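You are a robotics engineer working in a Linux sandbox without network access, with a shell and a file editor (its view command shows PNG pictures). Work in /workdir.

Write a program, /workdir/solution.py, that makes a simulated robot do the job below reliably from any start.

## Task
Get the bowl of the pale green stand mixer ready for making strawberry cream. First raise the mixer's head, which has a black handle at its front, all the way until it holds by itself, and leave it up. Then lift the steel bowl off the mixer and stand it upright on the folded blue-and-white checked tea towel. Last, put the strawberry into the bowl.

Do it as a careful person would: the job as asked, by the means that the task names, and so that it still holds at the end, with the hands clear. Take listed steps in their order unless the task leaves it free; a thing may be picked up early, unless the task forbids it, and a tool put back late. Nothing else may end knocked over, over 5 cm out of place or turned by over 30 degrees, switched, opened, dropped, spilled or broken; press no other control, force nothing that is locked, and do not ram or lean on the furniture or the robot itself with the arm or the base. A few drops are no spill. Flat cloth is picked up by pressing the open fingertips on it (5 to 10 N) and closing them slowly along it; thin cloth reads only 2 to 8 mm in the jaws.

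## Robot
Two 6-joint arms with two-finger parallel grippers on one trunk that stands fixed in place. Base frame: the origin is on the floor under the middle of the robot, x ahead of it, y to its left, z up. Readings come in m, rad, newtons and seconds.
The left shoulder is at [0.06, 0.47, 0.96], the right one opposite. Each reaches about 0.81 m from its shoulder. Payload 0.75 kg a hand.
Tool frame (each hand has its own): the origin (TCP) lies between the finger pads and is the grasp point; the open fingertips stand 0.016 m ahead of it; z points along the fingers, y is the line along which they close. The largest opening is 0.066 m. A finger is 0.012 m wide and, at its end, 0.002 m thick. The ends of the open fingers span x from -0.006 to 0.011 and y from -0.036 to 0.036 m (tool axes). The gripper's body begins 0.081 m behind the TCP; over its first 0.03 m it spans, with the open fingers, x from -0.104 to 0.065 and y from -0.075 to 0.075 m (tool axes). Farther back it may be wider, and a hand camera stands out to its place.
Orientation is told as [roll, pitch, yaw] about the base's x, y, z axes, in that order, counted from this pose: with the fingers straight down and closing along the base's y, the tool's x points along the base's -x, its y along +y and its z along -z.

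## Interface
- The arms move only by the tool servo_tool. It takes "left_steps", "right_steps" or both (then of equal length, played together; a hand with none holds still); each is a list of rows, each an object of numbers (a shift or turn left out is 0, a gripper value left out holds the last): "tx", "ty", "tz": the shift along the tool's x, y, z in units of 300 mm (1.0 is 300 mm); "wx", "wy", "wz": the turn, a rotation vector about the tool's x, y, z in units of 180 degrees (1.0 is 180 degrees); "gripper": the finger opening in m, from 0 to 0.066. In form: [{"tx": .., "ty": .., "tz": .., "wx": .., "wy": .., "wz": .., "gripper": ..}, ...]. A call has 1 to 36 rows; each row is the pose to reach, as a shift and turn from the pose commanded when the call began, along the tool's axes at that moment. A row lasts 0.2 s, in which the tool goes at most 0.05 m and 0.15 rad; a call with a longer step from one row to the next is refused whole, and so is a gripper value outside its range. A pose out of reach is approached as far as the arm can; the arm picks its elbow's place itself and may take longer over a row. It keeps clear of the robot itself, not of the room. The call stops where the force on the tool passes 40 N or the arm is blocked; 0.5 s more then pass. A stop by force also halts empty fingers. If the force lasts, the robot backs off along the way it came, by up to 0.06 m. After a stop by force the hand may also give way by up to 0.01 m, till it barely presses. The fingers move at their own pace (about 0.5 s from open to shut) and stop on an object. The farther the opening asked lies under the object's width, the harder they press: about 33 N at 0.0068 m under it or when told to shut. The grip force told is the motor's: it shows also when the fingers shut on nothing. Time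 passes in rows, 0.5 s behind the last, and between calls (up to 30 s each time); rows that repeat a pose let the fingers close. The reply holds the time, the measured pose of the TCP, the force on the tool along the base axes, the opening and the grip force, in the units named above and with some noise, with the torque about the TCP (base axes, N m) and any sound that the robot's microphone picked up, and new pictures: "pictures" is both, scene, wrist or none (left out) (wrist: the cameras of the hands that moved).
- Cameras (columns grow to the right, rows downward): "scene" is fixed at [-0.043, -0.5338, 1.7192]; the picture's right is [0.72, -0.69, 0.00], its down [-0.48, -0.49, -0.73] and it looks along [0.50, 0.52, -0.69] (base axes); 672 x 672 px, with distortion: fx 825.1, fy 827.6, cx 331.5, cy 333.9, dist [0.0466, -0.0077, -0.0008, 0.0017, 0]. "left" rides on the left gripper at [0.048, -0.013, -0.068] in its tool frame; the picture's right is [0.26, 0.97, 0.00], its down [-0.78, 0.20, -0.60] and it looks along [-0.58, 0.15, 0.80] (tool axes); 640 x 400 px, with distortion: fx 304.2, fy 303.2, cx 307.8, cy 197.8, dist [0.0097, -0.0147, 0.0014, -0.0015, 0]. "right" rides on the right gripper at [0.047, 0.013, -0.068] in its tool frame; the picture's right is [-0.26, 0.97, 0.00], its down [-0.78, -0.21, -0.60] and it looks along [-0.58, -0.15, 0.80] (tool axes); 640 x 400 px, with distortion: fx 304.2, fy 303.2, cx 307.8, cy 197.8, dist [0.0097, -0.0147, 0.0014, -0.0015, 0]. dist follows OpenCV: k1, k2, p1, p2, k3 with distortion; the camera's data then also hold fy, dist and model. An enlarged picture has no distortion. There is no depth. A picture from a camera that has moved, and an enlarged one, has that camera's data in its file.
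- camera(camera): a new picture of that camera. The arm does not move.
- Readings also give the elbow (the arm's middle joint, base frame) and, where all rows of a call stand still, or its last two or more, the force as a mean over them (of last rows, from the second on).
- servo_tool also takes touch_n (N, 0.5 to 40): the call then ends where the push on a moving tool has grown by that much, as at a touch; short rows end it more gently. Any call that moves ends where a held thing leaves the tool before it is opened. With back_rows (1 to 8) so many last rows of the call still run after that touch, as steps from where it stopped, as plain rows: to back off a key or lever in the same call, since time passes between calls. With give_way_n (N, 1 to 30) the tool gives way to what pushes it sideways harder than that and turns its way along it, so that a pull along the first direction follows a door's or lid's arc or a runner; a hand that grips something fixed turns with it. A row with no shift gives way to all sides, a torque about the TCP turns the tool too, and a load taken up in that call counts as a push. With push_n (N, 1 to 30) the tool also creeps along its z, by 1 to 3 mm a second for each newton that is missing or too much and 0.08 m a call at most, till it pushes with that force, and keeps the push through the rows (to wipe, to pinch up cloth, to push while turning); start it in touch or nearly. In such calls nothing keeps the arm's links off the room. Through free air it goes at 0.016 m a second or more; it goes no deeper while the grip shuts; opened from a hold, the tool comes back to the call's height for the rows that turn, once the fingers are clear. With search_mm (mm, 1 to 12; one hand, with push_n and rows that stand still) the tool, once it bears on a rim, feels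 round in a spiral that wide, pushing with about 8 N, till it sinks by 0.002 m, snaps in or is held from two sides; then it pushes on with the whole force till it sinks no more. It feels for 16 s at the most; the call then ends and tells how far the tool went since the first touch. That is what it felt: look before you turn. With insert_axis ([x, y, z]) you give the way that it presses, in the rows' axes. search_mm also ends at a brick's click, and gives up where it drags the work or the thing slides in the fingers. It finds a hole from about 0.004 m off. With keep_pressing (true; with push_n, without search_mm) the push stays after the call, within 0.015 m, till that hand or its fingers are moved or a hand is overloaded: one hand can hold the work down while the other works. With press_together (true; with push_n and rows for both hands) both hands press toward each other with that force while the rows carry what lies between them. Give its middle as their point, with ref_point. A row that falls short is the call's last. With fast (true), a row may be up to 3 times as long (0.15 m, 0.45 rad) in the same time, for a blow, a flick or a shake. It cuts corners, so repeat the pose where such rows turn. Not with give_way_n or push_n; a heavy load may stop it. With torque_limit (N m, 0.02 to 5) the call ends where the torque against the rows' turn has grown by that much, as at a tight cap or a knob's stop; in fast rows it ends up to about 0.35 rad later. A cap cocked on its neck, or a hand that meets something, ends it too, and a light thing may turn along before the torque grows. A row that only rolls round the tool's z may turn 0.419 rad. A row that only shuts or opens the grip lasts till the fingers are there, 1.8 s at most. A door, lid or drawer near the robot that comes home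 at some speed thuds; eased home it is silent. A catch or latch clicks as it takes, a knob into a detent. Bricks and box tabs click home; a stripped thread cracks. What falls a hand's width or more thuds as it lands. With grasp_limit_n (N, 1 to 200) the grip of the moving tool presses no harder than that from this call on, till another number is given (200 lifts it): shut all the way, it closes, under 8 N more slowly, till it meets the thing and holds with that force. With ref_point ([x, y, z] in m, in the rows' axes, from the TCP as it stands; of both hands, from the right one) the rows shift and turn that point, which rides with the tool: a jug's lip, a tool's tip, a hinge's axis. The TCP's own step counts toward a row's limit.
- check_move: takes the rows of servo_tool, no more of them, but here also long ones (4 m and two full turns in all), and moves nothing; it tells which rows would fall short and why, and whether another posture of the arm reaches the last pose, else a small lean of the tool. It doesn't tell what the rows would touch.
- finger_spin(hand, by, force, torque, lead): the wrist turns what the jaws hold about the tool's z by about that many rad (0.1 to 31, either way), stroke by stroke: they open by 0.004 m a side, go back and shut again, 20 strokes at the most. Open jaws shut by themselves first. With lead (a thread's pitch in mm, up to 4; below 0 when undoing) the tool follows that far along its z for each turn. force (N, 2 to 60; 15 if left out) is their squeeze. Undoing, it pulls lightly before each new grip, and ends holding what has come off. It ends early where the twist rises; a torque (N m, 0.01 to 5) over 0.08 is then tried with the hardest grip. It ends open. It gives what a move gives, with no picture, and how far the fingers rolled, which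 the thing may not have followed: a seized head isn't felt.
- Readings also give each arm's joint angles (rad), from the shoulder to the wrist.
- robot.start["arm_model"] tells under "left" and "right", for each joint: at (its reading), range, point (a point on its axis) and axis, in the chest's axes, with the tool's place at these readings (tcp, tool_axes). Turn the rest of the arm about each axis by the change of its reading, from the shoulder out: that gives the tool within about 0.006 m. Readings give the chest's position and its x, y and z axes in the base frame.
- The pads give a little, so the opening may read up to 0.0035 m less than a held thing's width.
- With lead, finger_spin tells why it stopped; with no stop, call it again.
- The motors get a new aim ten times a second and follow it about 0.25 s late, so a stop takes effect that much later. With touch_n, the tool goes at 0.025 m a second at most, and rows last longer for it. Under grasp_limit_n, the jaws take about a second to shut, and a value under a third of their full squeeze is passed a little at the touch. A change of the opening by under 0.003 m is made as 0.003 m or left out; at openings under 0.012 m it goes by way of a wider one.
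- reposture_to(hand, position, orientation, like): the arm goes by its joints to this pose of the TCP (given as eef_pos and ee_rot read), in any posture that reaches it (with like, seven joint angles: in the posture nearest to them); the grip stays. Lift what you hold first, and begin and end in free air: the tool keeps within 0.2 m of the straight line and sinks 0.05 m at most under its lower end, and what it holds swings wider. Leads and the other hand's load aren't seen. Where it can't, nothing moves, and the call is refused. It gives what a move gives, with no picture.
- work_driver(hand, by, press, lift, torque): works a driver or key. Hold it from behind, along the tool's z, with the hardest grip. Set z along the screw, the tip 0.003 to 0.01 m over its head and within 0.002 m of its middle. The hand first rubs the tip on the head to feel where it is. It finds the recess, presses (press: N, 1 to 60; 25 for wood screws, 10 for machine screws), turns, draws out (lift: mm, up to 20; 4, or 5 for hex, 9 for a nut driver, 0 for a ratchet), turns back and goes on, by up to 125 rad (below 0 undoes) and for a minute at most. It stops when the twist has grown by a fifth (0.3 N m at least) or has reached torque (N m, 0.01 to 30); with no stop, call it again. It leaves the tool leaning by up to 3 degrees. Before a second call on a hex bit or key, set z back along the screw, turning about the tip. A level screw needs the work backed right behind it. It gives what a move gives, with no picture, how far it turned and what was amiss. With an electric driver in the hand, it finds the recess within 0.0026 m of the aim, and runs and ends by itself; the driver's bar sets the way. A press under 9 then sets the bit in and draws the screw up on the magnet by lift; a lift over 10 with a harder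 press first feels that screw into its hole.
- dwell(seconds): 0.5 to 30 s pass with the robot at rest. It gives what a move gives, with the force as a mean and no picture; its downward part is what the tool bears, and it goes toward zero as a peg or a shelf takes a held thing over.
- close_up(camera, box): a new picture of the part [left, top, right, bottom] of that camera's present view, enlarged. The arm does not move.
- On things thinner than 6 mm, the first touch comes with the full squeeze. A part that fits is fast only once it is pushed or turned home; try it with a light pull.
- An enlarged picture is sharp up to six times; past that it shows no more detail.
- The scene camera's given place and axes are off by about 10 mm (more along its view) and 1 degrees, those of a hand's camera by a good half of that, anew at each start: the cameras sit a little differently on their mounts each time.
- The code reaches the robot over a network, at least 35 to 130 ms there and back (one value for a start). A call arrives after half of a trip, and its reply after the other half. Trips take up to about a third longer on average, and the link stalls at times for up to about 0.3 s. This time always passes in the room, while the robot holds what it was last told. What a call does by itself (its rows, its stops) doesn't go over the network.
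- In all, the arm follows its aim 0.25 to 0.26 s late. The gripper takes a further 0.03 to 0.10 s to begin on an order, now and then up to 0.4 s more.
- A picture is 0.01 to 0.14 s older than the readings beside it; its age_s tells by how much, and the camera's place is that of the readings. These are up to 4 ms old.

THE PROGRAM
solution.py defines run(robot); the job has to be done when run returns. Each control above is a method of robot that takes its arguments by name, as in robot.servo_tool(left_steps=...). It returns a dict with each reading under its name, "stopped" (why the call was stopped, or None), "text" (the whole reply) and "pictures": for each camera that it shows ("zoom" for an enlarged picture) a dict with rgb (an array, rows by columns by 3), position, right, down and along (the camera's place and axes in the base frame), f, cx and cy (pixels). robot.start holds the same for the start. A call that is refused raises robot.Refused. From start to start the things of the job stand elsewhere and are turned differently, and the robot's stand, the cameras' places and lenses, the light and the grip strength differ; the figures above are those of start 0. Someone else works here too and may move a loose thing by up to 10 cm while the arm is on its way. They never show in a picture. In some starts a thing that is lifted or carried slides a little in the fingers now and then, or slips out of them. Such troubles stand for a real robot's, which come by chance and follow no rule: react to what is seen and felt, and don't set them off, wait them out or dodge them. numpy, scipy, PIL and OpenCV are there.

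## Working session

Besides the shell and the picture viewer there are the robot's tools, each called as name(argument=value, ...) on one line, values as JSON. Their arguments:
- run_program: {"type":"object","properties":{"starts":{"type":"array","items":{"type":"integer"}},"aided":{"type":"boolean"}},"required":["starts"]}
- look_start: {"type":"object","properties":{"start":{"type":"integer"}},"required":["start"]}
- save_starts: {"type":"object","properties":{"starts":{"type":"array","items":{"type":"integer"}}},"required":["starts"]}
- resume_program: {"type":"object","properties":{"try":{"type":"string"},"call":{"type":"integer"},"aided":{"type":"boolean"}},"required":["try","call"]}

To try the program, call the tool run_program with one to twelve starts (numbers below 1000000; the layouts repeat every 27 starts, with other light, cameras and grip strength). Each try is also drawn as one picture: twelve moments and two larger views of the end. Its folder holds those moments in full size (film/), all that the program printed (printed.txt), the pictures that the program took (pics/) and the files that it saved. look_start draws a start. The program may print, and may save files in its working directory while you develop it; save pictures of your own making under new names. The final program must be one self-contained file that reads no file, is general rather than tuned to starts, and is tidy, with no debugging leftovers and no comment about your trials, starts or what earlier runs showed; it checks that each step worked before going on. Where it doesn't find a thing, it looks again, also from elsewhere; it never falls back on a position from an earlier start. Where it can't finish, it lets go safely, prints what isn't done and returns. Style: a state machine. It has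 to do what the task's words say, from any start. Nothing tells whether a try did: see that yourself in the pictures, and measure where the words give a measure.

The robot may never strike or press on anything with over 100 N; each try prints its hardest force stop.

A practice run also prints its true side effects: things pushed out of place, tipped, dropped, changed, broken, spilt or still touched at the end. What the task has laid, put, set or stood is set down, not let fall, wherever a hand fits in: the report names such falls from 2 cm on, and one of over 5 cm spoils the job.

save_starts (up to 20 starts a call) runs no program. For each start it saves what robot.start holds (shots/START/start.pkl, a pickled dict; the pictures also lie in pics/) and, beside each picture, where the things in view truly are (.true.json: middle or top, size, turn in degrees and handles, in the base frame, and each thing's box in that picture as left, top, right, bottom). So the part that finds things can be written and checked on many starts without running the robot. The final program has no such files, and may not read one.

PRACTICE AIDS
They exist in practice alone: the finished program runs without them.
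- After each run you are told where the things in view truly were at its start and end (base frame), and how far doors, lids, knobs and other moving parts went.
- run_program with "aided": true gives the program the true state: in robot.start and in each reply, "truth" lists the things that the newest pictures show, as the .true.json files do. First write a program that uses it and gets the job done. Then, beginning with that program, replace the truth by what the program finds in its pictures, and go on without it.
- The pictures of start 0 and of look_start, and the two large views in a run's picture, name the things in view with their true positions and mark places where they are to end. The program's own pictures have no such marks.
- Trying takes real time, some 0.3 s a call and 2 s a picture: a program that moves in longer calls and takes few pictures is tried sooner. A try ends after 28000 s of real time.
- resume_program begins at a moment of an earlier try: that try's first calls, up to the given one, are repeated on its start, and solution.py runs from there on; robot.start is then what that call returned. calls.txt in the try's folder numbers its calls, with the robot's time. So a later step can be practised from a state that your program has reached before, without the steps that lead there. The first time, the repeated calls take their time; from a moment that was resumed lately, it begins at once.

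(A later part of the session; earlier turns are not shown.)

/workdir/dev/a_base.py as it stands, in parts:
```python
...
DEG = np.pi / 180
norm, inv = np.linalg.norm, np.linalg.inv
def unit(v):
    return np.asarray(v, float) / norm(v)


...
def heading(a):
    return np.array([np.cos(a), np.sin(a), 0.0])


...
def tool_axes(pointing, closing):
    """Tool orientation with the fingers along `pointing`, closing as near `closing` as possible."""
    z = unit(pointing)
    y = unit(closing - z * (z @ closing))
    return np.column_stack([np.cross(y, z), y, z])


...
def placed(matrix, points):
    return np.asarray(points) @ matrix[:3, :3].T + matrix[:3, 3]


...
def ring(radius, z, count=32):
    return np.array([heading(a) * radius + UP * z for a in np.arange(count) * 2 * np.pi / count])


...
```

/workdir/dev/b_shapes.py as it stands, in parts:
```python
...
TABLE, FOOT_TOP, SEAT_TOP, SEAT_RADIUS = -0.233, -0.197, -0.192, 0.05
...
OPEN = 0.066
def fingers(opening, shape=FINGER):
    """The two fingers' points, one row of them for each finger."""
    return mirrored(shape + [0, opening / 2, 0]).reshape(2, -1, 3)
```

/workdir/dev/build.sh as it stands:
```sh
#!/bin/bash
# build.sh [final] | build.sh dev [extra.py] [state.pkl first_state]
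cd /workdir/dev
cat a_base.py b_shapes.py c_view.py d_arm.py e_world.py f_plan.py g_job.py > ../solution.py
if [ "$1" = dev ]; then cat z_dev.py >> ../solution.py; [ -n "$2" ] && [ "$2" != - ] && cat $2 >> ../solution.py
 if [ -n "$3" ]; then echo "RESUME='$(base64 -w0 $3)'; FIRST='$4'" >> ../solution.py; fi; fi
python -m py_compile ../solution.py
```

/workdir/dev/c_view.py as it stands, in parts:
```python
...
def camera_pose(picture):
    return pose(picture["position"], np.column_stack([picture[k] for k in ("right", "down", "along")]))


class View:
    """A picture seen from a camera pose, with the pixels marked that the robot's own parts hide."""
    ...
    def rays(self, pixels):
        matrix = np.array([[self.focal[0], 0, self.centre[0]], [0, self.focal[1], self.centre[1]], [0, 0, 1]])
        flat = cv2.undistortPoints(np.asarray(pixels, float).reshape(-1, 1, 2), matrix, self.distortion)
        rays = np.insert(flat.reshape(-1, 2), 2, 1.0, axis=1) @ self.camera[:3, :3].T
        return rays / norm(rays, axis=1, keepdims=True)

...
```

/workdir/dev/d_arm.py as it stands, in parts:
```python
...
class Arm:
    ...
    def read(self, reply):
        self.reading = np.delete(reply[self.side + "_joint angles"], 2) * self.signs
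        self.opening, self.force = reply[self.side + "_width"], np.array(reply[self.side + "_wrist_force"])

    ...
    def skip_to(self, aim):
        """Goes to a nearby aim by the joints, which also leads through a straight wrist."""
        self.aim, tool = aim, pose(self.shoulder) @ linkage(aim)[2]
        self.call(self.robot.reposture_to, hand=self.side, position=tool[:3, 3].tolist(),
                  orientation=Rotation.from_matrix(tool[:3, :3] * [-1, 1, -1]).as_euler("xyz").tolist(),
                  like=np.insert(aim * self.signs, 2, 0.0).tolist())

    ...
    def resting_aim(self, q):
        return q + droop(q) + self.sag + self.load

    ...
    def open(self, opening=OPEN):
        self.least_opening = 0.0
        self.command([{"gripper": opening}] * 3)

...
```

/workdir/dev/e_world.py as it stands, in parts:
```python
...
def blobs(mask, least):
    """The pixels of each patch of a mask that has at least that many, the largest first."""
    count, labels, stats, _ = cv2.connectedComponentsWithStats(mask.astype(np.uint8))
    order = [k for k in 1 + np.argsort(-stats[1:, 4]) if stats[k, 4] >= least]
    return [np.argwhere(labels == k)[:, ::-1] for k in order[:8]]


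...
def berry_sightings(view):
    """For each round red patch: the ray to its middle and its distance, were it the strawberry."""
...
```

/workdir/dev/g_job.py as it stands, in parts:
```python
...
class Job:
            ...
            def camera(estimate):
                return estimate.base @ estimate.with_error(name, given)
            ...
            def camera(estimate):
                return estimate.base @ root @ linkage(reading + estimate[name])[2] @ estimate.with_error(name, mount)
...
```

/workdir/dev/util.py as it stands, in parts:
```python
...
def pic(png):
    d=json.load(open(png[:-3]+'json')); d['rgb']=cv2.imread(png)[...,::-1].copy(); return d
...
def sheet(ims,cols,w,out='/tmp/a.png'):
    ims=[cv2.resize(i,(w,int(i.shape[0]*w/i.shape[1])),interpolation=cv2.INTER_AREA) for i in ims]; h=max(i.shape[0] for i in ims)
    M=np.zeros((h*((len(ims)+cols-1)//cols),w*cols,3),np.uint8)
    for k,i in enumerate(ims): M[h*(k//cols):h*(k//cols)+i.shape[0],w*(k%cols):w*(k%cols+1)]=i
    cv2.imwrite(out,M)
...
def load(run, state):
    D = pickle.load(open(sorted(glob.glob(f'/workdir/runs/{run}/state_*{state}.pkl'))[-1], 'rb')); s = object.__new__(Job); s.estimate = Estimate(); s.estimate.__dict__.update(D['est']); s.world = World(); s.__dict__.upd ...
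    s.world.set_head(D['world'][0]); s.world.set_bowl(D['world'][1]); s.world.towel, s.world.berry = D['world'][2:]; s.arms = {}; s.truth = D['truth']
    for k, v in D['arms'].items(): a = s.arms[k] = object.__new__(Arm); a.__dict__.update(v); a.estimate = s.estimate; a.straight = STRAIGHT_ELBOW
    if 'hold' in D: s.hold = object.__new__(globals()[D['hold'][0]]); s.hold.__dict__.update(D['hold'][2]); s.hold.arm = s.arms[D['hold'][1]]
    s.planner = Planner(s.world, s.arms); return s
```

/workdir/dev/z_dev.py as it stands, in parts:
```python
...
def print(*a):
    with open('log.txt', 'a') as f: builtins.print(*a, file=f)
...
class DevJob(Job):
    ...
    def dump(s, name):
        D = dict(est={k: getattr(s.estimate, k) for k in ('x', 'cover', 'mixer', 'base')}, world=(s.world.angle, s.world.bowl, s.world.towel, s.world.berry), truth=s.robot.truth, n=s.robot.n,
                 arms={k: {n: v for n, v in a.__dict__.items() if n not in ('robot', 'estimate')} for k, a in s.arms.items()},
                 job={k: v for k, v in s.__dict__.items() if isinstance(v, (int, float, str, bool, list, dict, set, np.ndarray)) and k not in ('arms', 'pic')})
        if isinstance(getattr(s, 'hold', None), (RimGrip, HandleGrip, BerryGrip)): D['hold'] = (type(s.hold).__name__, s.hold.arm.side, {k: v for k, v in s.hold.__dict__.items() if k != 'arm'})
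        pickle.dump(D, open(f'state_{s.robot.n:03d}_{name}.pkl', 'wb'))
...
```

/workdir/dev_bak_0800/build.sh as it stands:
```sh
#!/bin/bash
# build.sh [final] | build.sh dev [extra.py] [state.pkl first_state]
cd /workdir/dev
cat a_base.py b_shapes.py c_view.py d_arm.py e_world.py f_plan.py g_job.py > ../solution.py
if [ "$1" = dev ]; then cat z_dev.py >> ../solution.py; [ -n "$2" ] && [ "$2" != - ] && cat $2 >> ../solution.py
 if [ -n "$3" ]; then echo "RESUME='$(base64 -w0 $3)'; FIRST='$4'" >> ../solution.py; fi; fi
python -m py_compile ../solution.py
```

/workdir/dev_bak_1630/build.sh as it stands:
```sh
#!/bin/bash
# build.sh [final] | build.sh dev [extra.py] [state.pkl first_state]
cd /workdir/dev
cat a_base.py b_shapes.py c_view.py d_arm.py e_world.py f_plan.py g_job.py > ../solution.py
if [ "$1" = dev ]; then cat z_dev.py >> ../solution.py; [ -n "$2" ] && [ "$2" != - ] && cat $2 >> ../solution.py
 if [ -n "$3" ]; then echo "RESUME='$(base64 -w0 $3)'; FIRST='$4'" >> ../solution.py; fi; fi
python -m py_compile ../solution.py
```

```bash
cd /workdir/dev; cat b_shapes.py; grep -n "def berry_sightings" -A48 e_world.py; grep -n "class Estimate" -A95 c_view.py
```

```text
# ---------------------------------------------------------------- shapes (m)
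# All work is laid out in the mixer's frame: origin on the head's hinge, x toward the handle, z up.

HEAD = mirrored([
    (-0.0307, 0.046, 0.028), (-0.026, 0.0523, 0.029), (-0.0334, 0.0584, 0.1), (-0.0335, 0.042, 0.114),
    (0.001, 0.0544, -0.003), (0.005, 0.0622, 0.0006), (-0.005, 0.0625, 0.109), (-0.021, 0.0565, 0.1156),
    (0.225, 0.0543, 0.116), (0.219, 0.062, 0.111), (0.25, 0.0555, -0.0037), (0.251, 0.0639, 0.002),
    (0.2665, 0.059, 0.075), (0.269, 0.04, -0.0032), (0.2703, 0.0562, 0.0033), (0.2744, 0.0488, 0.0768)])
HANDLE = np.array([(x, y, 0.056) for x, y in (
    (0.277, -0.034), (0.293, -0.034), (0.299, -0.0315), (0.3015, -0.0255),
    (0.3015, 0.0255), (0.299, 0.0315), (0.293, 0.034), (0.277, 0.034))])
HANDLE_RADIUS = 0.005
HEAD_TRAVEL = 50 * DEG
BEATER = mirrored([(x, y, z) for x in (0.2, 0.21)
                   for y, z in ((0.026, -0.17), (0.055, -0.125), (0.06, -0.065), (0.01, -0.04))])
HUB = np.vstack([ring(0.048, z, 12) for z in (0, -0.024)]) + [0.205, 0, 0]
COLUMN = mirrored([(x, 0.055, z) for x in (-0.035, 0.08) for z in (-0.2, 0)])
FOOT = mirrored([(x, y - inset, z) for z, inset in ((-0.233, 0.006), (-0.215, 0), (-0.197, 0.011))
                 for x, y in ((-0.038 + inset, 0.095), (-0.008, 0.124), (0.282, 0.124), (0.312 - inset, 0.095))])
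TABLE, FOOT_TOP, SEAT_TOP, SEAT_RADIUS = -0.233, -0.197, -0.192, 0.05
USUAL_TABLE_HEIGHT = 0.75
ROUND_MIXER = np.array([(0.3, -0.22, TABLE), (0.45, 0, TABLE), (0.05, -0.25, TABLE), (0.25, 0.25, TABLE)])

# The bowl is placed by the middle of its rim; its wall is given as (radius, height).
SEAT = np.array([0.205, 0.0, -0.042])
BOWL_WALL = np.array([(0.1, 0), (0.0985, -0.045), (0.09, -0.085), (0.072, -0.117), (0.047, -0.14), (0, -0.14)])
BOWL = np.vstack([ring(r, z, 20) for r, z in BOWL_WALL[:-1]] + [ring(0.055, -0.15, 12)])
BOWL_HANDLE = np.array([(0, y, z) for y in (0.11, 0.125, 0.137) for z in (-0.015, -0.05, -0.085)])
BOWL_RADIUS, BOWL_HEIGHT, BOWL_DEPTH = 0.0985, 0.15, 0.14
BOWL_MIDDLE, BOWL_FOOT, BOWL_TIPPED = -UP * BOWL_HEIGHT / 2, -UP * BOWL_HEIGHT, 44 * DEG
TOWEL_SIDE, TOWEL_HEIGHT = 0.158, 0.017
TOWEL = lattice((-TOWEL_SIDE / 2, TOWEL_SIDE / 2), (-TOWEL_SIDE / 2, TOWEL_SIDE / 2), (0.005, 0.01), 1)
BERRY_RADIUS, BERRY_HEIGHT, BERRY_AREA = 0.017, 0.036, 0.000846
HELD_BERRY = np.vstack([ring(0.02, z, 12) for z in (-0.012, 0.02)])

# The hand in its tool frame: rail, both cameras and the wrist motor; then one shut finger, and its outline.
HAND_BOXES = (((-0.019, 0.019), (-0.075, 0.075), (-0.095, -0.07)), ((0.041, 0.064), (-0.024, 0.024), (-0.09, -0.068)),
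              ((-0.112, -0.036), (-0.021, 0.021), (-0.133, -0.095)), ((-0.036, 0.02), (-0.025, 0.025), (-0.22, -0.095)))
HAND_BODY, FINE_HAND_BODY = (np.vstack([lattice(*box, pitch) for box in HAND_BOXES]) for pitch in (0.026, 0.013))
FINGER = np.array([(x, y, z) for z, xs, ys in (
    (0.016, (-0.003, 0.009), (0, 0.002)), (0, (-0.009, 0.013), (0.0015, 0.009)),
    (-0.015, (-0.015, 0.016), (0.003, 0.016)), (-0.03, (-0.022, 0.02), (0.0045, 0.023)),
    (-0.045, (-0.027, 0.028), (0.006, 0.026)), (-0.06, (-0.02, 0.02), (0.007, 0.026))) for x in xs for y in ys])
FINGER_WEDGE = np.array([
    (-0.0013, 0, 0.016), (0.0084, 0, 0.016), (-0.003, 0.002, 0.016), (0.0084, 0.0016, 0.016),
    (-0.0279, 0.0069, -0.06), (0.025, 0.0302, -0.06), (-0.0142, 0.0369, -0.06), (0.0234, 0.0346, -0.06)])
OPEN = 0.066


def fingers(opening, shape=FINGER):
    """The two fingers' points, one row of them for each finger."""
    return mirrored(shape + [0, opening / 2, 0]).reshape(2, -1, 3)


282:def berry_sightings(view):
283-    """For each round red patch: the ray to its middle and its distance, were it the strawberry."""
284-    sightings = []
285-    for pixels in blobs(view.maps["red"] > 0.75, 30):
286-        rays = view.rays(cv2.convexHull(pixels.astype(np.int32))[:, 0])
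287-        ray = unit(rays.mean(0))
288-        across = tool_axes(ray, view.camera[:3, 0])
289-        flat = (rays @ across)[:, :2].astype(np.float32) * 1000
290-        (x, y), radius = cv2.minEnclosingCircle(flat)
291-        area = cv2.contourArea(flat)
292-        if area > 1.3 * radius ** 2:
293-            sightings.append((unit(across @ [x, y, 1000]), 1000 * np.sqrt(BERRY_AREA / area)))
294-    return sightings
295-
296-
297-def find_berry(view, world):
298-    """The middle of the strawberry, lying in the bowl or on whatever else is there; or None."""
299-    for ray, distance in berry_sightings(view):
300-        def at_level(level):
301-            return view.eye + ray * (level + 0.5 * BERRY_HEIGHT - view.eye[2]) / min(ray[2], -1e-3)
302-
303-        at_rim, on_floor = (at_level(world.bowl[2, 3] - depth) for depth in (0.5 * BERRY_HEIGHT, BOWL_DEPTH))
304-        if norm(at_rim[:2] - world.bowl[:2, 3]) < BOWL_RADIUS:
305-            if world.in_bowl(on_floor):
306-                return on_floor
307-            continue
308-        for level in (TABLE, TABLE + TOWEL_HEIGHT, FOOT_TOP, SEAT_TOP):
309-            berry = at_level(level)
310-            if abs(world.level_under(berry, 0.0) - level) < 0.001 and 0.75 < distance / norm(berry - view.eye) < 1.4:
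311-                return berry
312-    return None
313-
314-
```

```bash
cd /workdir/dev; cat t27.py; cat > t31.py <<'E'
exec(open('util.py').read())
# large, unhidden berries in hand pictures, by the slope of the sight line
out=[]
for f in sorted(glob.glob('/workdir/runs/06[35]_start*/pics/*_[lr]*t.png')+glob.glob('/workdir/runs/056_start*/pics/*_[lr]*t.png')):
    im=cv2.imread(f).astype(int); m=((im[...,2]>2.0*im[...,1])&(im[...,2]>2.0*im[...,0])&(im[...,2]>50)).astype(np.uint8)
    n,l,st,c=cv2.connectedComponentsWithStats(m)
    if n<2: continue
    k=1+st[1:,4].argmax()
    if st[k,4]<2500 or st[k,0]<3 or st[k,1]<3: continue
    d=json.load(open(f[:-3]+'json'))
    ray=unit(np.array(d['along'])+np.array(d['right'])*(c[k][0]-d['cx'])/d['f']+np.array(d['down'])*(c[k][1]-d['cy'])/d['f'])
    out.append((round(np.degrees(np.arcsin(-ray[2]))),f,st[k,4],c[k]))
out.sort(key=lambda o:o[0]); pickle.dump(out,open('/tmp/berries.pkl','wb'))
print(len(out),[o[0] for o in out])
ims=[]
for o in [out[i] for i in np.linspace(0,len(out)-1,18).astype(int)]:
    im=cv2.imread(o[1]); r=int(np.sqrt(o[2])*0.85); im=cv2.getRectSubPix(im,(2*r,2*r),tuple(o[3])); im=cv2.resize(im,(240,240),interpolation=cv2.INTER_CUBIC); im=(255*(im/255.)**.7).astype(np.uint8)
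    cv2.putText(im,str(o[0]),(4,20),0,0.7,(0,255,255),2); ims.append(im)
sheet(ims,6,240)
E
python t31.py
```

```text
exec(open('util.py').read())
import os
def reddest(d):
    best=None
    for f in sorted(glob.glob(d+'/pics/*_left.png')):
        if f.endswith('000_left.png'): continue
        im=cv2.imread(f).astype(float); b,g,r=cv2.split(im)
        a=(np.log((r+15)/(np.maximum(g,b)+15))>0.75).sum()
        if best is None or a>best[0]: best=(a,f)
    return best[1]
for d in sorted(sum([glob.glob(f'/workdir/runs/{r}_start*') for r in sys.argv[1:]],[])):
    n=int(d.split('start')[-1])
    if glob.glob(d+'/state_*'): j=load(os.path.basename(d),'end')
    else:
        j=Job(Fake(n)); j.calibrate_camera(j.arms['left'], j.robot.start['pictures']['left'])
    arm=j.arms['left']; f=reddest(d)
    v=View(pic(f), j.estimate.with_error('left',arm.mount))
    S=[v.eye+r*dist for r,dist in berry_sightings(v)]
    S=sorted(S,key=norm)[:1]
    print(os.path.basename(d), f[-12:-9], arm.calibrated, [(s*1e3).round(1) for s in S])
181 [18, 19, 19, 20, 21, 21, 21, 22, 23, 24, 24, 24, 25, 25, 25, 25, 26, 26, 26, 26, 26, 27, 28, 28, 28, 29, 29, 29, 30, 30, 30, 30, 31, 31, 31, 31, 31, 31, 31, 31, 31, 32, 32, 33, 33, 33, 33, 33, 34, 34, 34, 34, 34, 34, 34, 34, 34, 34, 35, 35, 35, 35, 35, 35, 35, 35, 35, 35, 35, 36, 36, 36, 36, 36, 37, 37, 37, 37, 37, 37, 37, 37, 37, 37, 38, 38, 38, 38, 38, 38, 38, 38, 38, 39, 39, 40, 40, 40, 40, 40, 40, 40, 41, 41, 41, 41, 41, 42, 42, 43, 43, 45, 45, 45, 45, 45, 46, 46, 46, 46, 47, 47, 48, 48, 49, 49, 49, 49, 51, 53, 54, 58, 58, 59, 59, 60, 60, 61, 61, 66, 66, 66, 66, 66, 69, 69, 70, 70, 70, 71, 71, 72, 73, 74, 74, 74, 74, 75, 76, 79, 81, 81, 82, 83, 83, 83, 84, 84, 84, 87, 87, 87, 87, 88, 88, 88, 88, 88, 88, 89, 89]
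```

View /tmp/a.png

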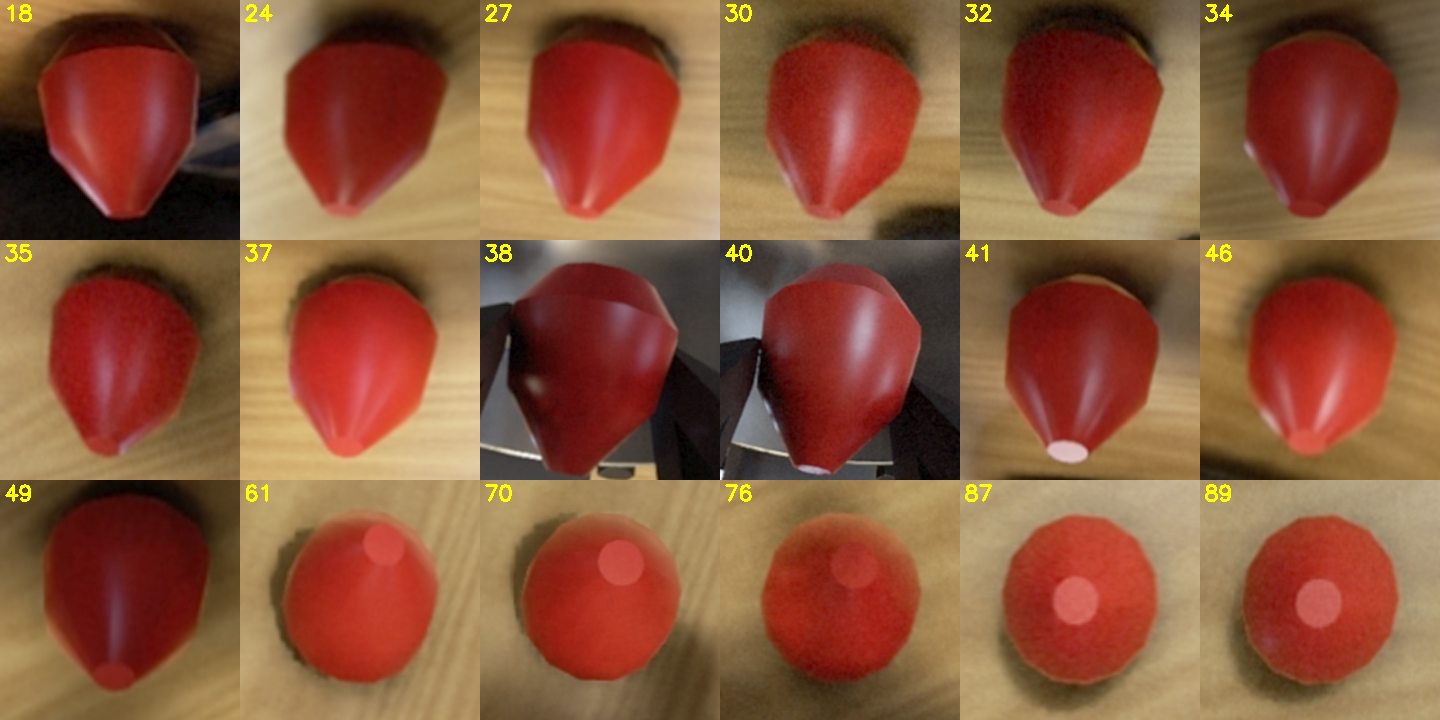

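```bash
cd /workdir/dev; cat > t32.py <<'E'
exec(open('util.py').read())
out=pickle.load(open('/tmp/berries.pkl','rb'))
data=[]
for slope,f,a,c in out:
    d=pic(f); v=View(d,camera_pose(d))
    B=[p for p in blobs(v.maps['red']>0.75,30)]
    if not B: continue
    p=max(B,key=len); rays=v.rays(cv2.convexHull(p.astype(np.int32))[:,0])
    S=sorted(berry_sightings(v),key=lambda s:s[1])
    if not S or S[0][1]<0.085: continue
    data.append((slope,v.eye,rays,S[0],v.camera[:3,0],f))
pickle.dump(data,open('/tmp/bd.pkl','wb'))
dirs=np.array([heading(a)[:2] for a in np.arange(24)*15*DEG])
def model(x): return np.vstack([ring(r,z,14) for r,z in ((x[0],-.018),(.017,x[1]),(x[2],x[3]),(x[4],.018))])
def supp(vecs,A):
    f=vecs@A; return ((f[:,:2]/f[:,2:])@dirs.T).max(0)
def fit1(D,M):
    slope,eye,rays,(ray,dist),rt,_=D; A=tool_axes(ray,rt); h=supp(rays,A)
    r=least_squares(lambda p:(supp(p+M,A)-h)*dist*1e3, ray*dist, x_scale=0.01, loss='soft_l1', f_scale=0.3); return r.x,r.fun
sel=[D for D in data if D[3][1]<0.135][::2]; print(len(data),len(sel))
r=least_squares(lambda x:np.concatenate([fit1(D,model(x))[1] for D in sel]),[.012,-.011,.0145,.003,.004],diff_step=0.02,x_scale=0.001,max_nfev=8)
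print(r.x.round(4),np.sqrt(np.mean(r.fun**2)))
M=model(r.x)
rows=np.array([(D[0],D[3][1]*1e3,*( (D[3][0]*D[3][1]-fit1(D,M)[0])*1e3 )[[2]], norm((D[3][0]*D[3][1]-fit1(D,M)[0])[:2])*1e3) for D in data])
for lo,hi in ((15,25),(25,35),(35,45),(45,55),(55,65),(65,75),(75,90)):
    for near in (1,0):
        s=rows[(rows[:,0]>=lo)&(rows[:,0]<hi)&((rows[:,1]<135)==near)]
        if len(s): print(lo,hi,len(s),'dist',s[:,1].mean().round(),'dz',s[:,2].mean().round(1),'+-',s[:,2].std().round(1),'dxy',s[:,3].mean().round(1))
E
time python t32.py
```

```text
168 34
[ 0.0088 -0.011   0.0157  0.0027  0.0063] 0.8632911576729462
15 25 7 dist 121.0 dz 2.7 +- 0.4 dxy 8.8
15 25 4 dist 167.0 dz 4.0 +- 0.5 dxy 11.7
25 35 24 dist 111.0 dz 3.1 +- 1.2 dxy 6.4
25 35 16 dist 175.0 dz 5.9 +- 0.6 dxy 12.0
35 45 18 dist 108.0 dz 2.9 +- 1.8 dxy 4.8
35 45 30 dist 171.0 dz 6.5 +- 0.5 dxy 10.0
45 55 3 dist 126.0 dz 3.8 +- 0.4 dxy 5.2
45 55 16 dist 178.0 dz 6.7 +- 0.4 dxy 8.3
55 65 8 dist 182.0 dz 4.4 +- 0.7 dxy 5.4
65 75 5 dist 123.0 dz -0.1 +- 0.4 dxy 2.0
65 75 13 dist 196.0 dz 2.2 +- 0.9 dxy 2.7
75 90 10 dist 113.0 dz -3.1 +- 1.1 dxy 0.4
75 90 14 dist 167.0 dz -5.4 +- 1.8 dxy 0.2
real	0m9.421s
user	0m8.896s
sys	0m0.488s
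```

```bash
cd /workdir/dev; cp -r /workdir/dev /workdir/dev_bak_1930; grep -n "BERRY_AREA\|berry_sightings" [a-g]_*.py; grep -n "class Estimate" -A75 [a-g]_*.py | cut -d- -f3- | head -90; ls ../runs/066_start228/pics
```

```text
b_shapes.py:33:BERRY_RADIUS, BERRY_HEIGHT, BERRY_AREA = 0.017, 0.036, 0.000846
e_world.py:282:def berry_sightings(view):
e_world.py:293:            sightings.append((unit(across @ [x, y, 1000]), 1000 * np.sqrt(BERRY_AREA / area)))
e_world.py:299:    for ray, distance in berry_sightings(view):
g_job.py:430:        spots = [view.eye + ray * distance for ray, distance in berry_sightings(view)]
e_world.py:4:class Estimate:
    """A Kalman filter for the mixer's place and for how far the joint readings and the cameras are off."""

    JOINTS = [0.025] * 3 + [0.045] * 3
    HAND_CAMERA = [0.0055] * 3 + [0.007] * 3
    SPREADS = {"left": JOINTS, "right": JOINTS, "left camera": HAND_CAMERA, "right camera": HAND_CAMERA,
               "scene camera": [0.009, 0.009, 0.012] + [0.012] * 3, "mixer": [0.02] * 3 + [0, 0, 0.07]}

    def __init__(self):
        self.slices = {name: slice(6 * k, 6 * k + 6) for k, name in enumerate(self.SPREADS)}
        self.x = np.zeros(6 * len(self.slices))
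        self.cover = np.diag(np.ravel(list(self.SPREADS.values())) ** 2)
        self.guess_mixer(pose())

    def __getitem__(self, name):
        return self.x[self.slices[name]]

    def guess_mixer(self, mixer):
        self.mixer, self.base = mixer, inv(mixer)

    def loosen(self, name, share):
        part = self.slices[name]
        self.cover[part, part] += np.diag(np.multiply(self.SPREADS[name], share) ** 2)

    def with_error(self, name, camera):
        return camera @ nudged(pose(), self[name + " camera"])

    def varied(self, change):
        other = copy.copy(self)
        other.x = self.x + change
        other.base = inv(nudged(self.mixer, other["mixer"]))
        return other

    def fit(self, view, camera, outlines, noise):
        """Fits outlines to a view whose pose is camera(estimate); gives the fit and the estimate after it."""
        start = camera(self)
        slope = np.column_stack([gap(start, camera(self.varied(d))) for d in np.eye(len(self.x)) * 1e-4]) * 1e4
        before = slope @ self.cover @ slope.T + np.diag(np.repeat(noise, 3) ** 2)
        spread = np.linalg.cholesky(before)
        fit = Fit(view.seen_from(start), outlines, spread, start[:3, 3])
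        after = spread @ inv(fit.knowledge + np.eye(6)) @ spread.T
        gain = self.cover @ slope.T @ inv(before)
        result = self.varied(gain @ fit.x)
        result.cover = self.cover - gain @ (before - after) @ gain.T
        return fit, result

    def correct(self, miss, doubt):
        """Takes in that the number miss(estimate) is zero, to within doubt."""
        slope = np.array([miss(self.varied(d)) - miss(self) for d in np.eye(len(self.x)) * 1e-4]) * 1e4
        gain = self.cover @ slope / (slope @ self.cover @ slope + doubt ** 2)
        self.adopt(self.varied(-gain * miss(self)))
        self.cover = self.cover - np.outer(gain, slope @ self.cover)

    def adopt(self, other):
        self.__dict__.update(other.__dict__)


class World:
    """Where the things are, in the mixer's frame."""

    def __init__(self):
        self.column, self.foot = Solid(COLUMN), Solid(FOOT)
        self.set_head(0.0)
        self.set_bowl(pose(SEAT))
        self.towel = self.berry = None

    def set_head(self, angle):
        self.angle, self.head_pose = angle, pose(axes=about_y(-angle))
        rod = np.vstack([HANDLE + d * HANDLE_RADIUS for d in np.vstack([np.eye(3), -np.eye(3)])])
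        self.head, self.hub, self.beater, self.handle = (
            Solid(placed(self.head_pose, points)) for points in (HEAD, HUB, BEATER, rod))

    @property
    def head_front(self):
        return placed(self.head_pose, [0.25, 0, 0])

193_right.json
193_right.png
194_scene.json
194_scene.png
195_zoom.json
195_zoom.png
```

```bash
cd /workdir/dev; cat x16.py; ./build.sh dev x16.py
```

```text
STOP_AT='check_berry'
```

run_program(starts=[228], aided=true)

```text
start 228: the program ran to its end; ended at 148 s after 78 calls; force stops 0; side effects: none; picture: runs/067_start228/film.png
truly, at the start (base frame, m): stand mixer head middle [0.637, -0.127, 1.036], turned to -0.0 degrees (shut 0.0, open 50.0); mixer bowl middle [0.593, -0.197, 0.866], turned -45.0 degrees; folded tea towel middle [0.509, 0.057, 0.758], turned -45.0 degrees; hulled strawberry middle [0.303, -0.169, 0.768], turned -16.0 degrees
truly, at the end (base frame, m): stand mixer head middle [0.696, -0.068, 1.111], turned to 49.1 degrees (shut 0.0, open 50.0); mixer bowl middle [0.537, 0.052, 0.842], turned -13.0 degrees; folded tea towel middle [0.509, 0.057, 0.758], turned -45.0 degrees; hulled strawberry middle [0.303, -0.169, 0.768], turned -16.0 degrees; stand mixer beater middle [0.576, -0.188, 1.071], turned to 0.0 degrees (shut 0.0, open 180.0); stand mixer middle [0.629, -0.134, 0.862], turned -45.0 degrees; stand mixer cord middle [0.824, -0.038, 0.757]; dining table middle [0.706, -0.214, 0.375], turned -42.0 degrees
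truly, parts that move: stand mixer head turns from 0 (shut) to 50 (open) degrees: -0 at the start, -0 to 50 on the way, 49.1 at the end; stand mixer beater turns from 0 (shut) to 180 (open) degrees: 0 at the start, 0 to 0 on the way, 0 at the end; stand mixer speed dial turns from 0 (shut) to 120 (open) degrees: 0 at the start, 0 to 0 on the way, 0 at the end
```

```bash
cd /workdir/dev; cat > x20.py <<'E'
_restore = restore
def restore(spy):
    s = _restore(spy)
    for a in s.arms.values():
        a.sag = np.zeros(6); a.skip_to(a.resting_aim(a.reading))
    return s
_rb = round_berry
def round_berry(tool, goal, tolerance):
    print('* miss', ((tool - goal)[:3, 3]*1e3).round(1), 'tip', ((placed(tool, fingers(OPEN).reshape(-1, 3))[:, 2].min() - TABLE)*1e3).round(1)); return _rb(tool, goal, tolerance)
MOST_TRIES = 2
E
./build.sh dev x20.py $(ls ../runs/067_start228/state_*check_berry.pkl) check_head
```

```text
(no output)
```

resume_program(try="065_start228", call=99, aided=true)

```text
start 228: the program ran to its end; ended at 308 s after 45 calls; force stops 3, the hardest at 43 N; side effects: none; picture: runs/068_start228/film.png
truly, at the start (base frame, m): stand mixer head middle [0.637, -0.127, 1.036], turned to -0.0 degrees (shut 0.0, open 50.0); mixer bowl middle [0.593, -0.197, 0.866], turned -45.0 degrees; folded tea towel middle [0.509, 0.057, 0.758], turned -45.0 degrees; hulled strawberry middle [0.303, -0.169, 0.768], turned -16.0 degrees
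truly, at the end (base frame, m): stand mixer head middle [0.697, -0.066, 1.112], turned to 49.8 degrees (shut 0.0, open 50.0); mixer bowl middle [0.536, 0.053, 0.842], turned -12.0 degrees; folded tea towel middle [0.509, 0.057, 0.758], turned -45.0 degrees; hulled strawberry middle [0.276, -0.213, 0.768], turned -15.0 degrees; stand mixer beater middle [0.577, -0.187, 1.074], turned to 0.0 degrees (shut 0.0, open 180.0)
truly, parts that move: stand mixer head turns from 0 (shut) to 50 (open) degrees: -0 at the start, -0 to 50 on the way, 49.8 at the end; stand mixer beater turns from 0 (shut) to 180 (open) degrees: 0 at the start, 0 to 0 on the way, 0 at the end
```

```bash
cd /workdir; cut -c1-200 runs/068_start228/log.txt | head -70
```

```text
* skip_to None
* skip_to None
== check_head call 80 cpu 1 head 49.8 bowl [  79 -214 -140] tilt 0 yaw 33 foot 0.767 towel [  85 -221 -224] strawberry [ 441 -194 -214]
  look#81 scene True rim:83/90 foot:31/34 shift [-0.9  1.1  0. ] [ 0.  -0.  -0.1] |z| 0.5 mixer err [ 4. -2. -2.  4.]
* find_head 50.2
== check_bowl call 81 cpu 2 head 49.8 bowl [  79 -214 -140] tilt 0 yaw 33 foot 0.767 towel [  85 -221 -224] strawberry [ 441 -194 -214]
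  look#82 scene True head:161/168 handle:27/40 foot:31/34 shift [-0.4  0.5  0.4] [-0. -0. -0.] |z| 0.2 mixer err [ 3. -1. -2.  4.]
* fit_bowl mid [  77 -213 -141] foot [  77 -213 -216] tilt 0.4
* find_towel None
== check_berry call 82 cpu 2 head 49.8 bowl [  79 -214 -140] tilt 0 yaw 33 foot 0.767 towel [  85 -221 -224] strawberry [ 441 -194 -214]
  look#83 scene True head:162/168 handle:26/40 foot:31/34 rim:83/90 shift [-0.3  0.6  0. ] [-0.  0. -0.] |z| 0.2 mixer err [ 3. -1. -2.  5.]
* find_berry [ 438 -200 -215]
== grasp_berry call 83 cpu 2 head 49.8 bowl [  79 -214 -140] tilt 0 yaw 33 foot 0.767 towel [  85 -221 -224] strawberry [ 441 -194 -214]
* berry_grip right tilt 15 goal [ 320 -219 -209] 15 [0.6 0.2 2.1 0.3 1.  1.2] [0.7 0.5 1.6 0.3 1.1 1.4]
   #84 t=251 r rows=3 F=[1.1, 1.5, 5.9] w=0.0657 g=0.0 p [ 440 -173 -119] q [0.64 0.17 2.09 0.32 0.95 1.23]
  look#85 right False head:0/0 handle:0/0 foot:0/4 rim:0/0 shift [0. 0. 0.] [0. 0. 0.] |z| 0.0 mixer err [ 3. -1. -2.  5.]
* follow [ 436 -198 -215] shift [-3 -1 10]
   #87 t=253 r rows=5 F=[3.0, 0.7, 6.2] w=0.0657 g=0.0 p [ 435 -186 -169] q [0.67 0.31 2.13 0.39 0.77 1.16]
* follow [ 436 -198 -215] shift [ 0  0 -1]
   #89 t=255 r rows=6 F=[2.8, -3.4, 18.3] w=0.0661 g=0.5 p [ 437 -198 -208] q [0.71 0.41 2.16 0.44 0.64 1.13]
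   #90 t=256 r rows=1 F=[-3.9, -4.2, 4.6] w=0.0661 g=0.4 p [ 437 -198 -208] q [0.71 0.41 2.16 0.44 0.64 1.13]
* miss [ 0.4 -0.2  3.4] tip 8.2
   #91 t=258 r rows=3 F=[-13.8, -14.0, 26.0] w=0.0661 g=0.5 p [ 437 -198 -208] q [0.71 0.41 2.16 0.45 0.64 1.12]
   #92 t=258 r rows=1 F=[-4.8, -6.8, 14.8] w=0.0657 g=0.0 p [ 436 -198 -208] q [0.71 0.41 2.15 0.45 0.64 1.12]
* miss [-0.4 -0.2  3.6] tip 8.4
   #93 t=260 r rows=3 F=[-15.4, -18.6, 29.6] w=0.0654 g=0.1 p [ 433 -198 -208] q [0.71 0.41 2.14 0.44 0.65 1.12]
   #94 t=260 r rows=1 F=[-7.7, -11.1, 20.4] w=0.0654 g=0.0 p [ 433 -198 -208] q [0.71 0.41 2.14 0.44 0.65 1.13]
* miss [-2.9  0.1  3.7] tip 8.5
   #95 t=262 r rows=3 F=[0.8, 0.3, 3.6] w=0.0661 g=0.2 ['stopped in row 3: FORCE'] p [ 434 -198 -208] q [0.71 0.41 2.15 0.45 0.65 1.12]
Trouble: the right arm was stopped.
== recover call 95 cpu 12 head 49.8 bowl [  79 -214 -140] tilt 0 yaw 33 foot 0.767 towel [  85 -221 -224] strawberry [ 441 -194 -214]
* let go head 49.8 bowl [  79 -214 -140] tilt 0 yaw 33 foot 0.767 towel [  85 -221 -224] strawberry [ 441 -194 -214]
   #96 t=263 r rows=3 F=[2.4, 1.5, 2.0] w=0.046 g=0.2 p [ 434 -198 -208] q [0.71 0.41 2.15 0.45 0.65 1.12]
   #97 t=267 r rows=16 F=[-1.4, 0.8, -9.0] w=0.046 g=0.1 p [ 432 -174  -66] q [0.64 0.09 2.01 0.3  1.1  1.28]
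   #98 t=269 r rows=3 F=[2.9, 1.8, 1.2] w=0.0661 g=0.1 p [ 432 -174  -66] q [0.64 0.09 2.01 0.3  1.1  1.28]
== check_head call 98 cpu 12 head 49.8 bowl [  79 -214 -140] tilt 0 yaw 33 foot 0.767 towel [  85 -221 -224] strawberry [ 441 -194 -214]
  look#99 scene True rim:83/90 foot:32/34 shift [-0.5  0.  -0.3] [-0. -0. -0.] |z| 0.3 mixer err [ 3. -3. -7.  5.]
* find_head 49.9
== check_bowl call 99 cpu 13 head 49.8 bowl [  79 -214 -140] tilt 0 yaw 33 foot 0.767 towel [  85 -221 -224] strawberry [ 441 -194 -214]
  look#100 scene True head:156/168 handle:25/40 foot:31/34 shift [-0.2  0.  -0.2] [-0.  0. -0.] |z| 0.3 mixer err [ 3. -3. -7.  5.]
* fit_bowl mid [  77 -214 -141] foot [  77 -213 -216] tilt 0.4
* find_towel None
== check_berry call 100 cpu 14 head 49.8 bowl [  79 -214 -140] tilt 0 yaw 33 foot 0.767 towel [  85 -221 -224] strawberry [ 441 -194 -214]
  look#101 scene True head:161/168 handle:25/40 foot:31/34 rim:84/90 shift [-0.1  0.3 -0.4] [-0.  0. -0.] |z| 0.3 mixer err [ 3. -3. -6.  6.]
* find_berry [ 438 -201 -215]
== grasp_berry call 101 cpu 14 head 49.8 bowl [  79 -214 -140] tilt 0 yaw 33 foot 0.767 towel [  85 -221 -224] strawberry [ 441 -194 -214]
* berry_grip right tilt 15 goal [ 320 -219 -209] 15 [0.7 0.2 2.  0.3 1.  1. ] [0.7 0.5 1.5 0.3 1.2 1.1]
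   #102 t=281 r rows=5 F=[-1.4, -1.7, 5.1] w=0.0661 g=0.1 p [ 435 -175 -116] q [0.65 0.22 2.03 0.28 1.02 1.01]
  look#103 right False head:0/0 handle:0/0 foot:0/6 rim:0/0 shift [0. 0. 0.] [0. 0. 0.] |z| 0.0 mixer err [ 3. -3. -6.  6.]
* follow [ 435 -200 -215] shift [-1 -1  3]
   #105 t=283 r rows=5 F=[3.6, 1.1, 6.0] w=0.0661 g=0.1 p [ 430 -190 -169] q [0.7  0.34 2.06 0.33 0.85 0.98]
* follow [ 436 -199 -215] shift [ 1  0 -2]
   #107 t=285 r rows=6 F=[3.8, -2.2, 17.1] w=0.065 g=0.0 p [ 434 -197 -208] q [0.71 0.44 2.09 0.37 0.73 0.94]
   #108 t=286 r rows=1 F=[1.9, -3.0, 7.1] w=0.0654 g=0.1 p [ 434 -197 -208] q [0.71 0.44 2.09 0.38 0.73 0.94]
* miss [-1.5  2.3  3.3] tip 8.2
   #109 t=287 r rows=3 F=[3.3, -8.7, 26.3] w=0.0661 g=0.4 p [ 434 -197 -209] q [0.72 0.44 2.09 0.38 0.72 0.94]
   #110 t=288 r rows=1 F=[5.6, -4.0, 18.8] w=0.0661 g=0.4 p [ 434 -197 -209] q [0.72 0.44 2.09 0.38 0.72 0.94]
* miss [-2.2  2.3  3.2] tip 8.0
   #111 t=289 r rows=3 F=[8.9, -7.3, 32.8] w=0.0661 g=0.3 p [ 433 -197 -209] q [0.72 0.44 2.09 0.38 0.72 0.94]
   #112 t=290 r rows=1 F=[5.0, -6.5, 21.6] w=0.0661 g=0.3 p [ 433 -197 -208] q [0.72 0.44 2.09 0.38 0.72 0.93]
* miss [-2.9  2.4  3.8] tip 8.4
   #113 t=291 r rows=3 F=[1.4, -14.7, 32.2] w=0.0661 g=0.0 p [ 433 -197 -208] q [0.72 0.44 2.09 0.38 0.72 0.94]
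   #114 t=292 r rows=1 F=[2.4, -10.4, 19.2] w=0.0661 g=0.2 p [ 433 -197 -208] q [0.72 0.44 2.09 0.38 0.72 0.93]
* miss [-2.9  2.4  3.8] tip 8.4
   #115 t=294 r rows=3 F=[4.2, -15.8, 35.0] w=0.0661 g=0.3 p [ 433 -197 -208] q [0.72 0.44 2.09 0.37 0.72 0.93]
   #116 t=294 r rows=9 F=[1.3, 1.0, 3.4] w=0.0635 g=2.0 ['stopped in row 1: the force on the tool passed its limit at 43 N (the readings are from after the stop)'] p [ 434 -198 -209] q [0.72 0.44 2.09
Trouble: the fingers missed the strawberry.
== recover call 116 cpu 22 head 49.8 bowl [  79 -214 -140] tilt 0 yaw 33 foot 0.767 towel [  85 -221 -224] strawberry [ 441 -194 -214]
* let go head 49.8 bowl [  79 -214 -140] tilt 0 yaw 33 foot 0.767 towel [  85 -221 -224] strawberry [ 441 -194 -214]
   #117 t=297 r rows=3 F=[0.9, 0.8, 1.2] w=0.046 g=0.3 p [ 434 -197 -208] q [0.72 0.44 2.09 0.37 0.73 0.93]
```

```bash
cd /workdir; python - <<'E'
import glob,re
for f in sorted(glob.glob('runs/063_start*/log.txt')):
    L=open(f).read().split('\n')
    for i,l in enumerate(L):
        if l.startswith('== carry_berry'):
            j=max(k for k in range(i) if L[k].startswith('* follow'))
            print(f[9:17], ' | '.join(re.sub(r'.*rows=(\d+) F=\[.*?, .*?, (.*?)\].* p \[ *\S+ +\S+ +(\S+)\] q \[ *\S+ +\S+ +(\S+).*',r'r\1 Fz \2 z\3 e\4',x) for x in L[j+1:i]))
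E
ls runs/063_start21[2-6]/state_*grasp_berry*
```

```text
start212 r6 Fz 6.2 z-209 e1.48 | r1 Fz -2.1 z-210 e1.48 | r9 Fz 0.0 z-210 e1.48
start213 r6 Fz 6.5 z-210 e1.59 | r1 Fz -2.4 z-210 e1.59 | r9 Fz 0.5 z-211 e1.59
start213 r36 Fz -8.4 z-200 e0.99 | r8 Fz 8.8 z-215 e0.99 | r2 Fz -0.3 z-214 e0.99 | r9 Fz 0.5 z-213 e0.99
start214 r6 Fz 17.9 z-210 e2.09 | r1 Fz 6.1 z-210 e2.09 | r9 Fz 2.2 z-210 e2.09
start214 r6 Fz 5.5 z-208 e1.4 | r1 Fz -2.3 z-208 e1.4 | r9 Fz 0.3 z-208 e1.4
start215 r6 Fz 5.8 z-212 e1.29 | r1 Fz -2.6 z-212 e1.29 | r9 Fz 0.1 z-211 e1.29
start216 r6 Fz 6.2 z-211 e1.3 | r1 Fz -2.5 z-210 e1.29 | r9 Fz -0.5 z-211 e1.3
start217 r6 Fz 4.7 z-210 e1.42 | r1 Fz -1.1 z-210 e1.42 | r9 Fz -0.9 z-210 e1.42
start217 r6 Fz 4.9 z-209 e1.37 | r1 Fz -1.9 z-209 e1.37 | r9 Fz -0.4 z-209 e1.37
start218 r6 Fz 7.5 z-210 e1.33 | r1 Fz -3.0 z-210 e1.33 | r9 Fz -0.1 z-209 e1.33
start219 r6 Fz 6.1 z-210 e1.75 | r1 Fz -2.1 z-210 e1.75 | r9 Fz -0.4 z-209 e1.75
start219 r6 Fz 5.2 z-212 e1.35 | r1 Fz -1.4 z-212 e1.35 | r9 Fz -0.1 z-211 e1.35
start220 r6 Fz 6.8 z-212 e1.39 | r1 Fz -2.6 z-212 e1.38 | r9 Fz 0.5 z-211 e1.38
start221 r6 Fz 9.1 z-211 e1.69 | r1 Fz -0.1 z-210 e1.69 | r9 Fz 0.5 z-210 e1.69
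start221 r6 Fz 6.6 z-209 e1.41 | r1 Fz -1.9 z-209 e1.41 | r9 Fz -0.6 z-210 e1.42
start222 r6 Fz 6.0 z-210 e1.2 | r1 Fz 0.2 z-208 e1.2 | r9 Fz 0.7 z-208 e1.2
start223 r6 Fz 8.3 z-211 e1.44 | r1 Fz -0.4 z-211 e1.44 | r9 Fz 0.3 z-210 e1.44
runs/063_start212/state_083_grasp_berry.pkl
runs/063_start213/state_083_grasp_berry.pkl
runs/063_start213/state_104_grasp_berry.pkl
runs/063_start213/state_117_grasp_berry.pkl
runs/063_start214/state_087_grasp_berry.pkl
runs/063_start214/state_097_grasp_berry.pkl
runs/063_start214/state_116_grasp_berry.pkl
runs/063_start215/state_145_grasp_berry.pkl
runs/063_start216/state_121_grasp_berry.pkl
```

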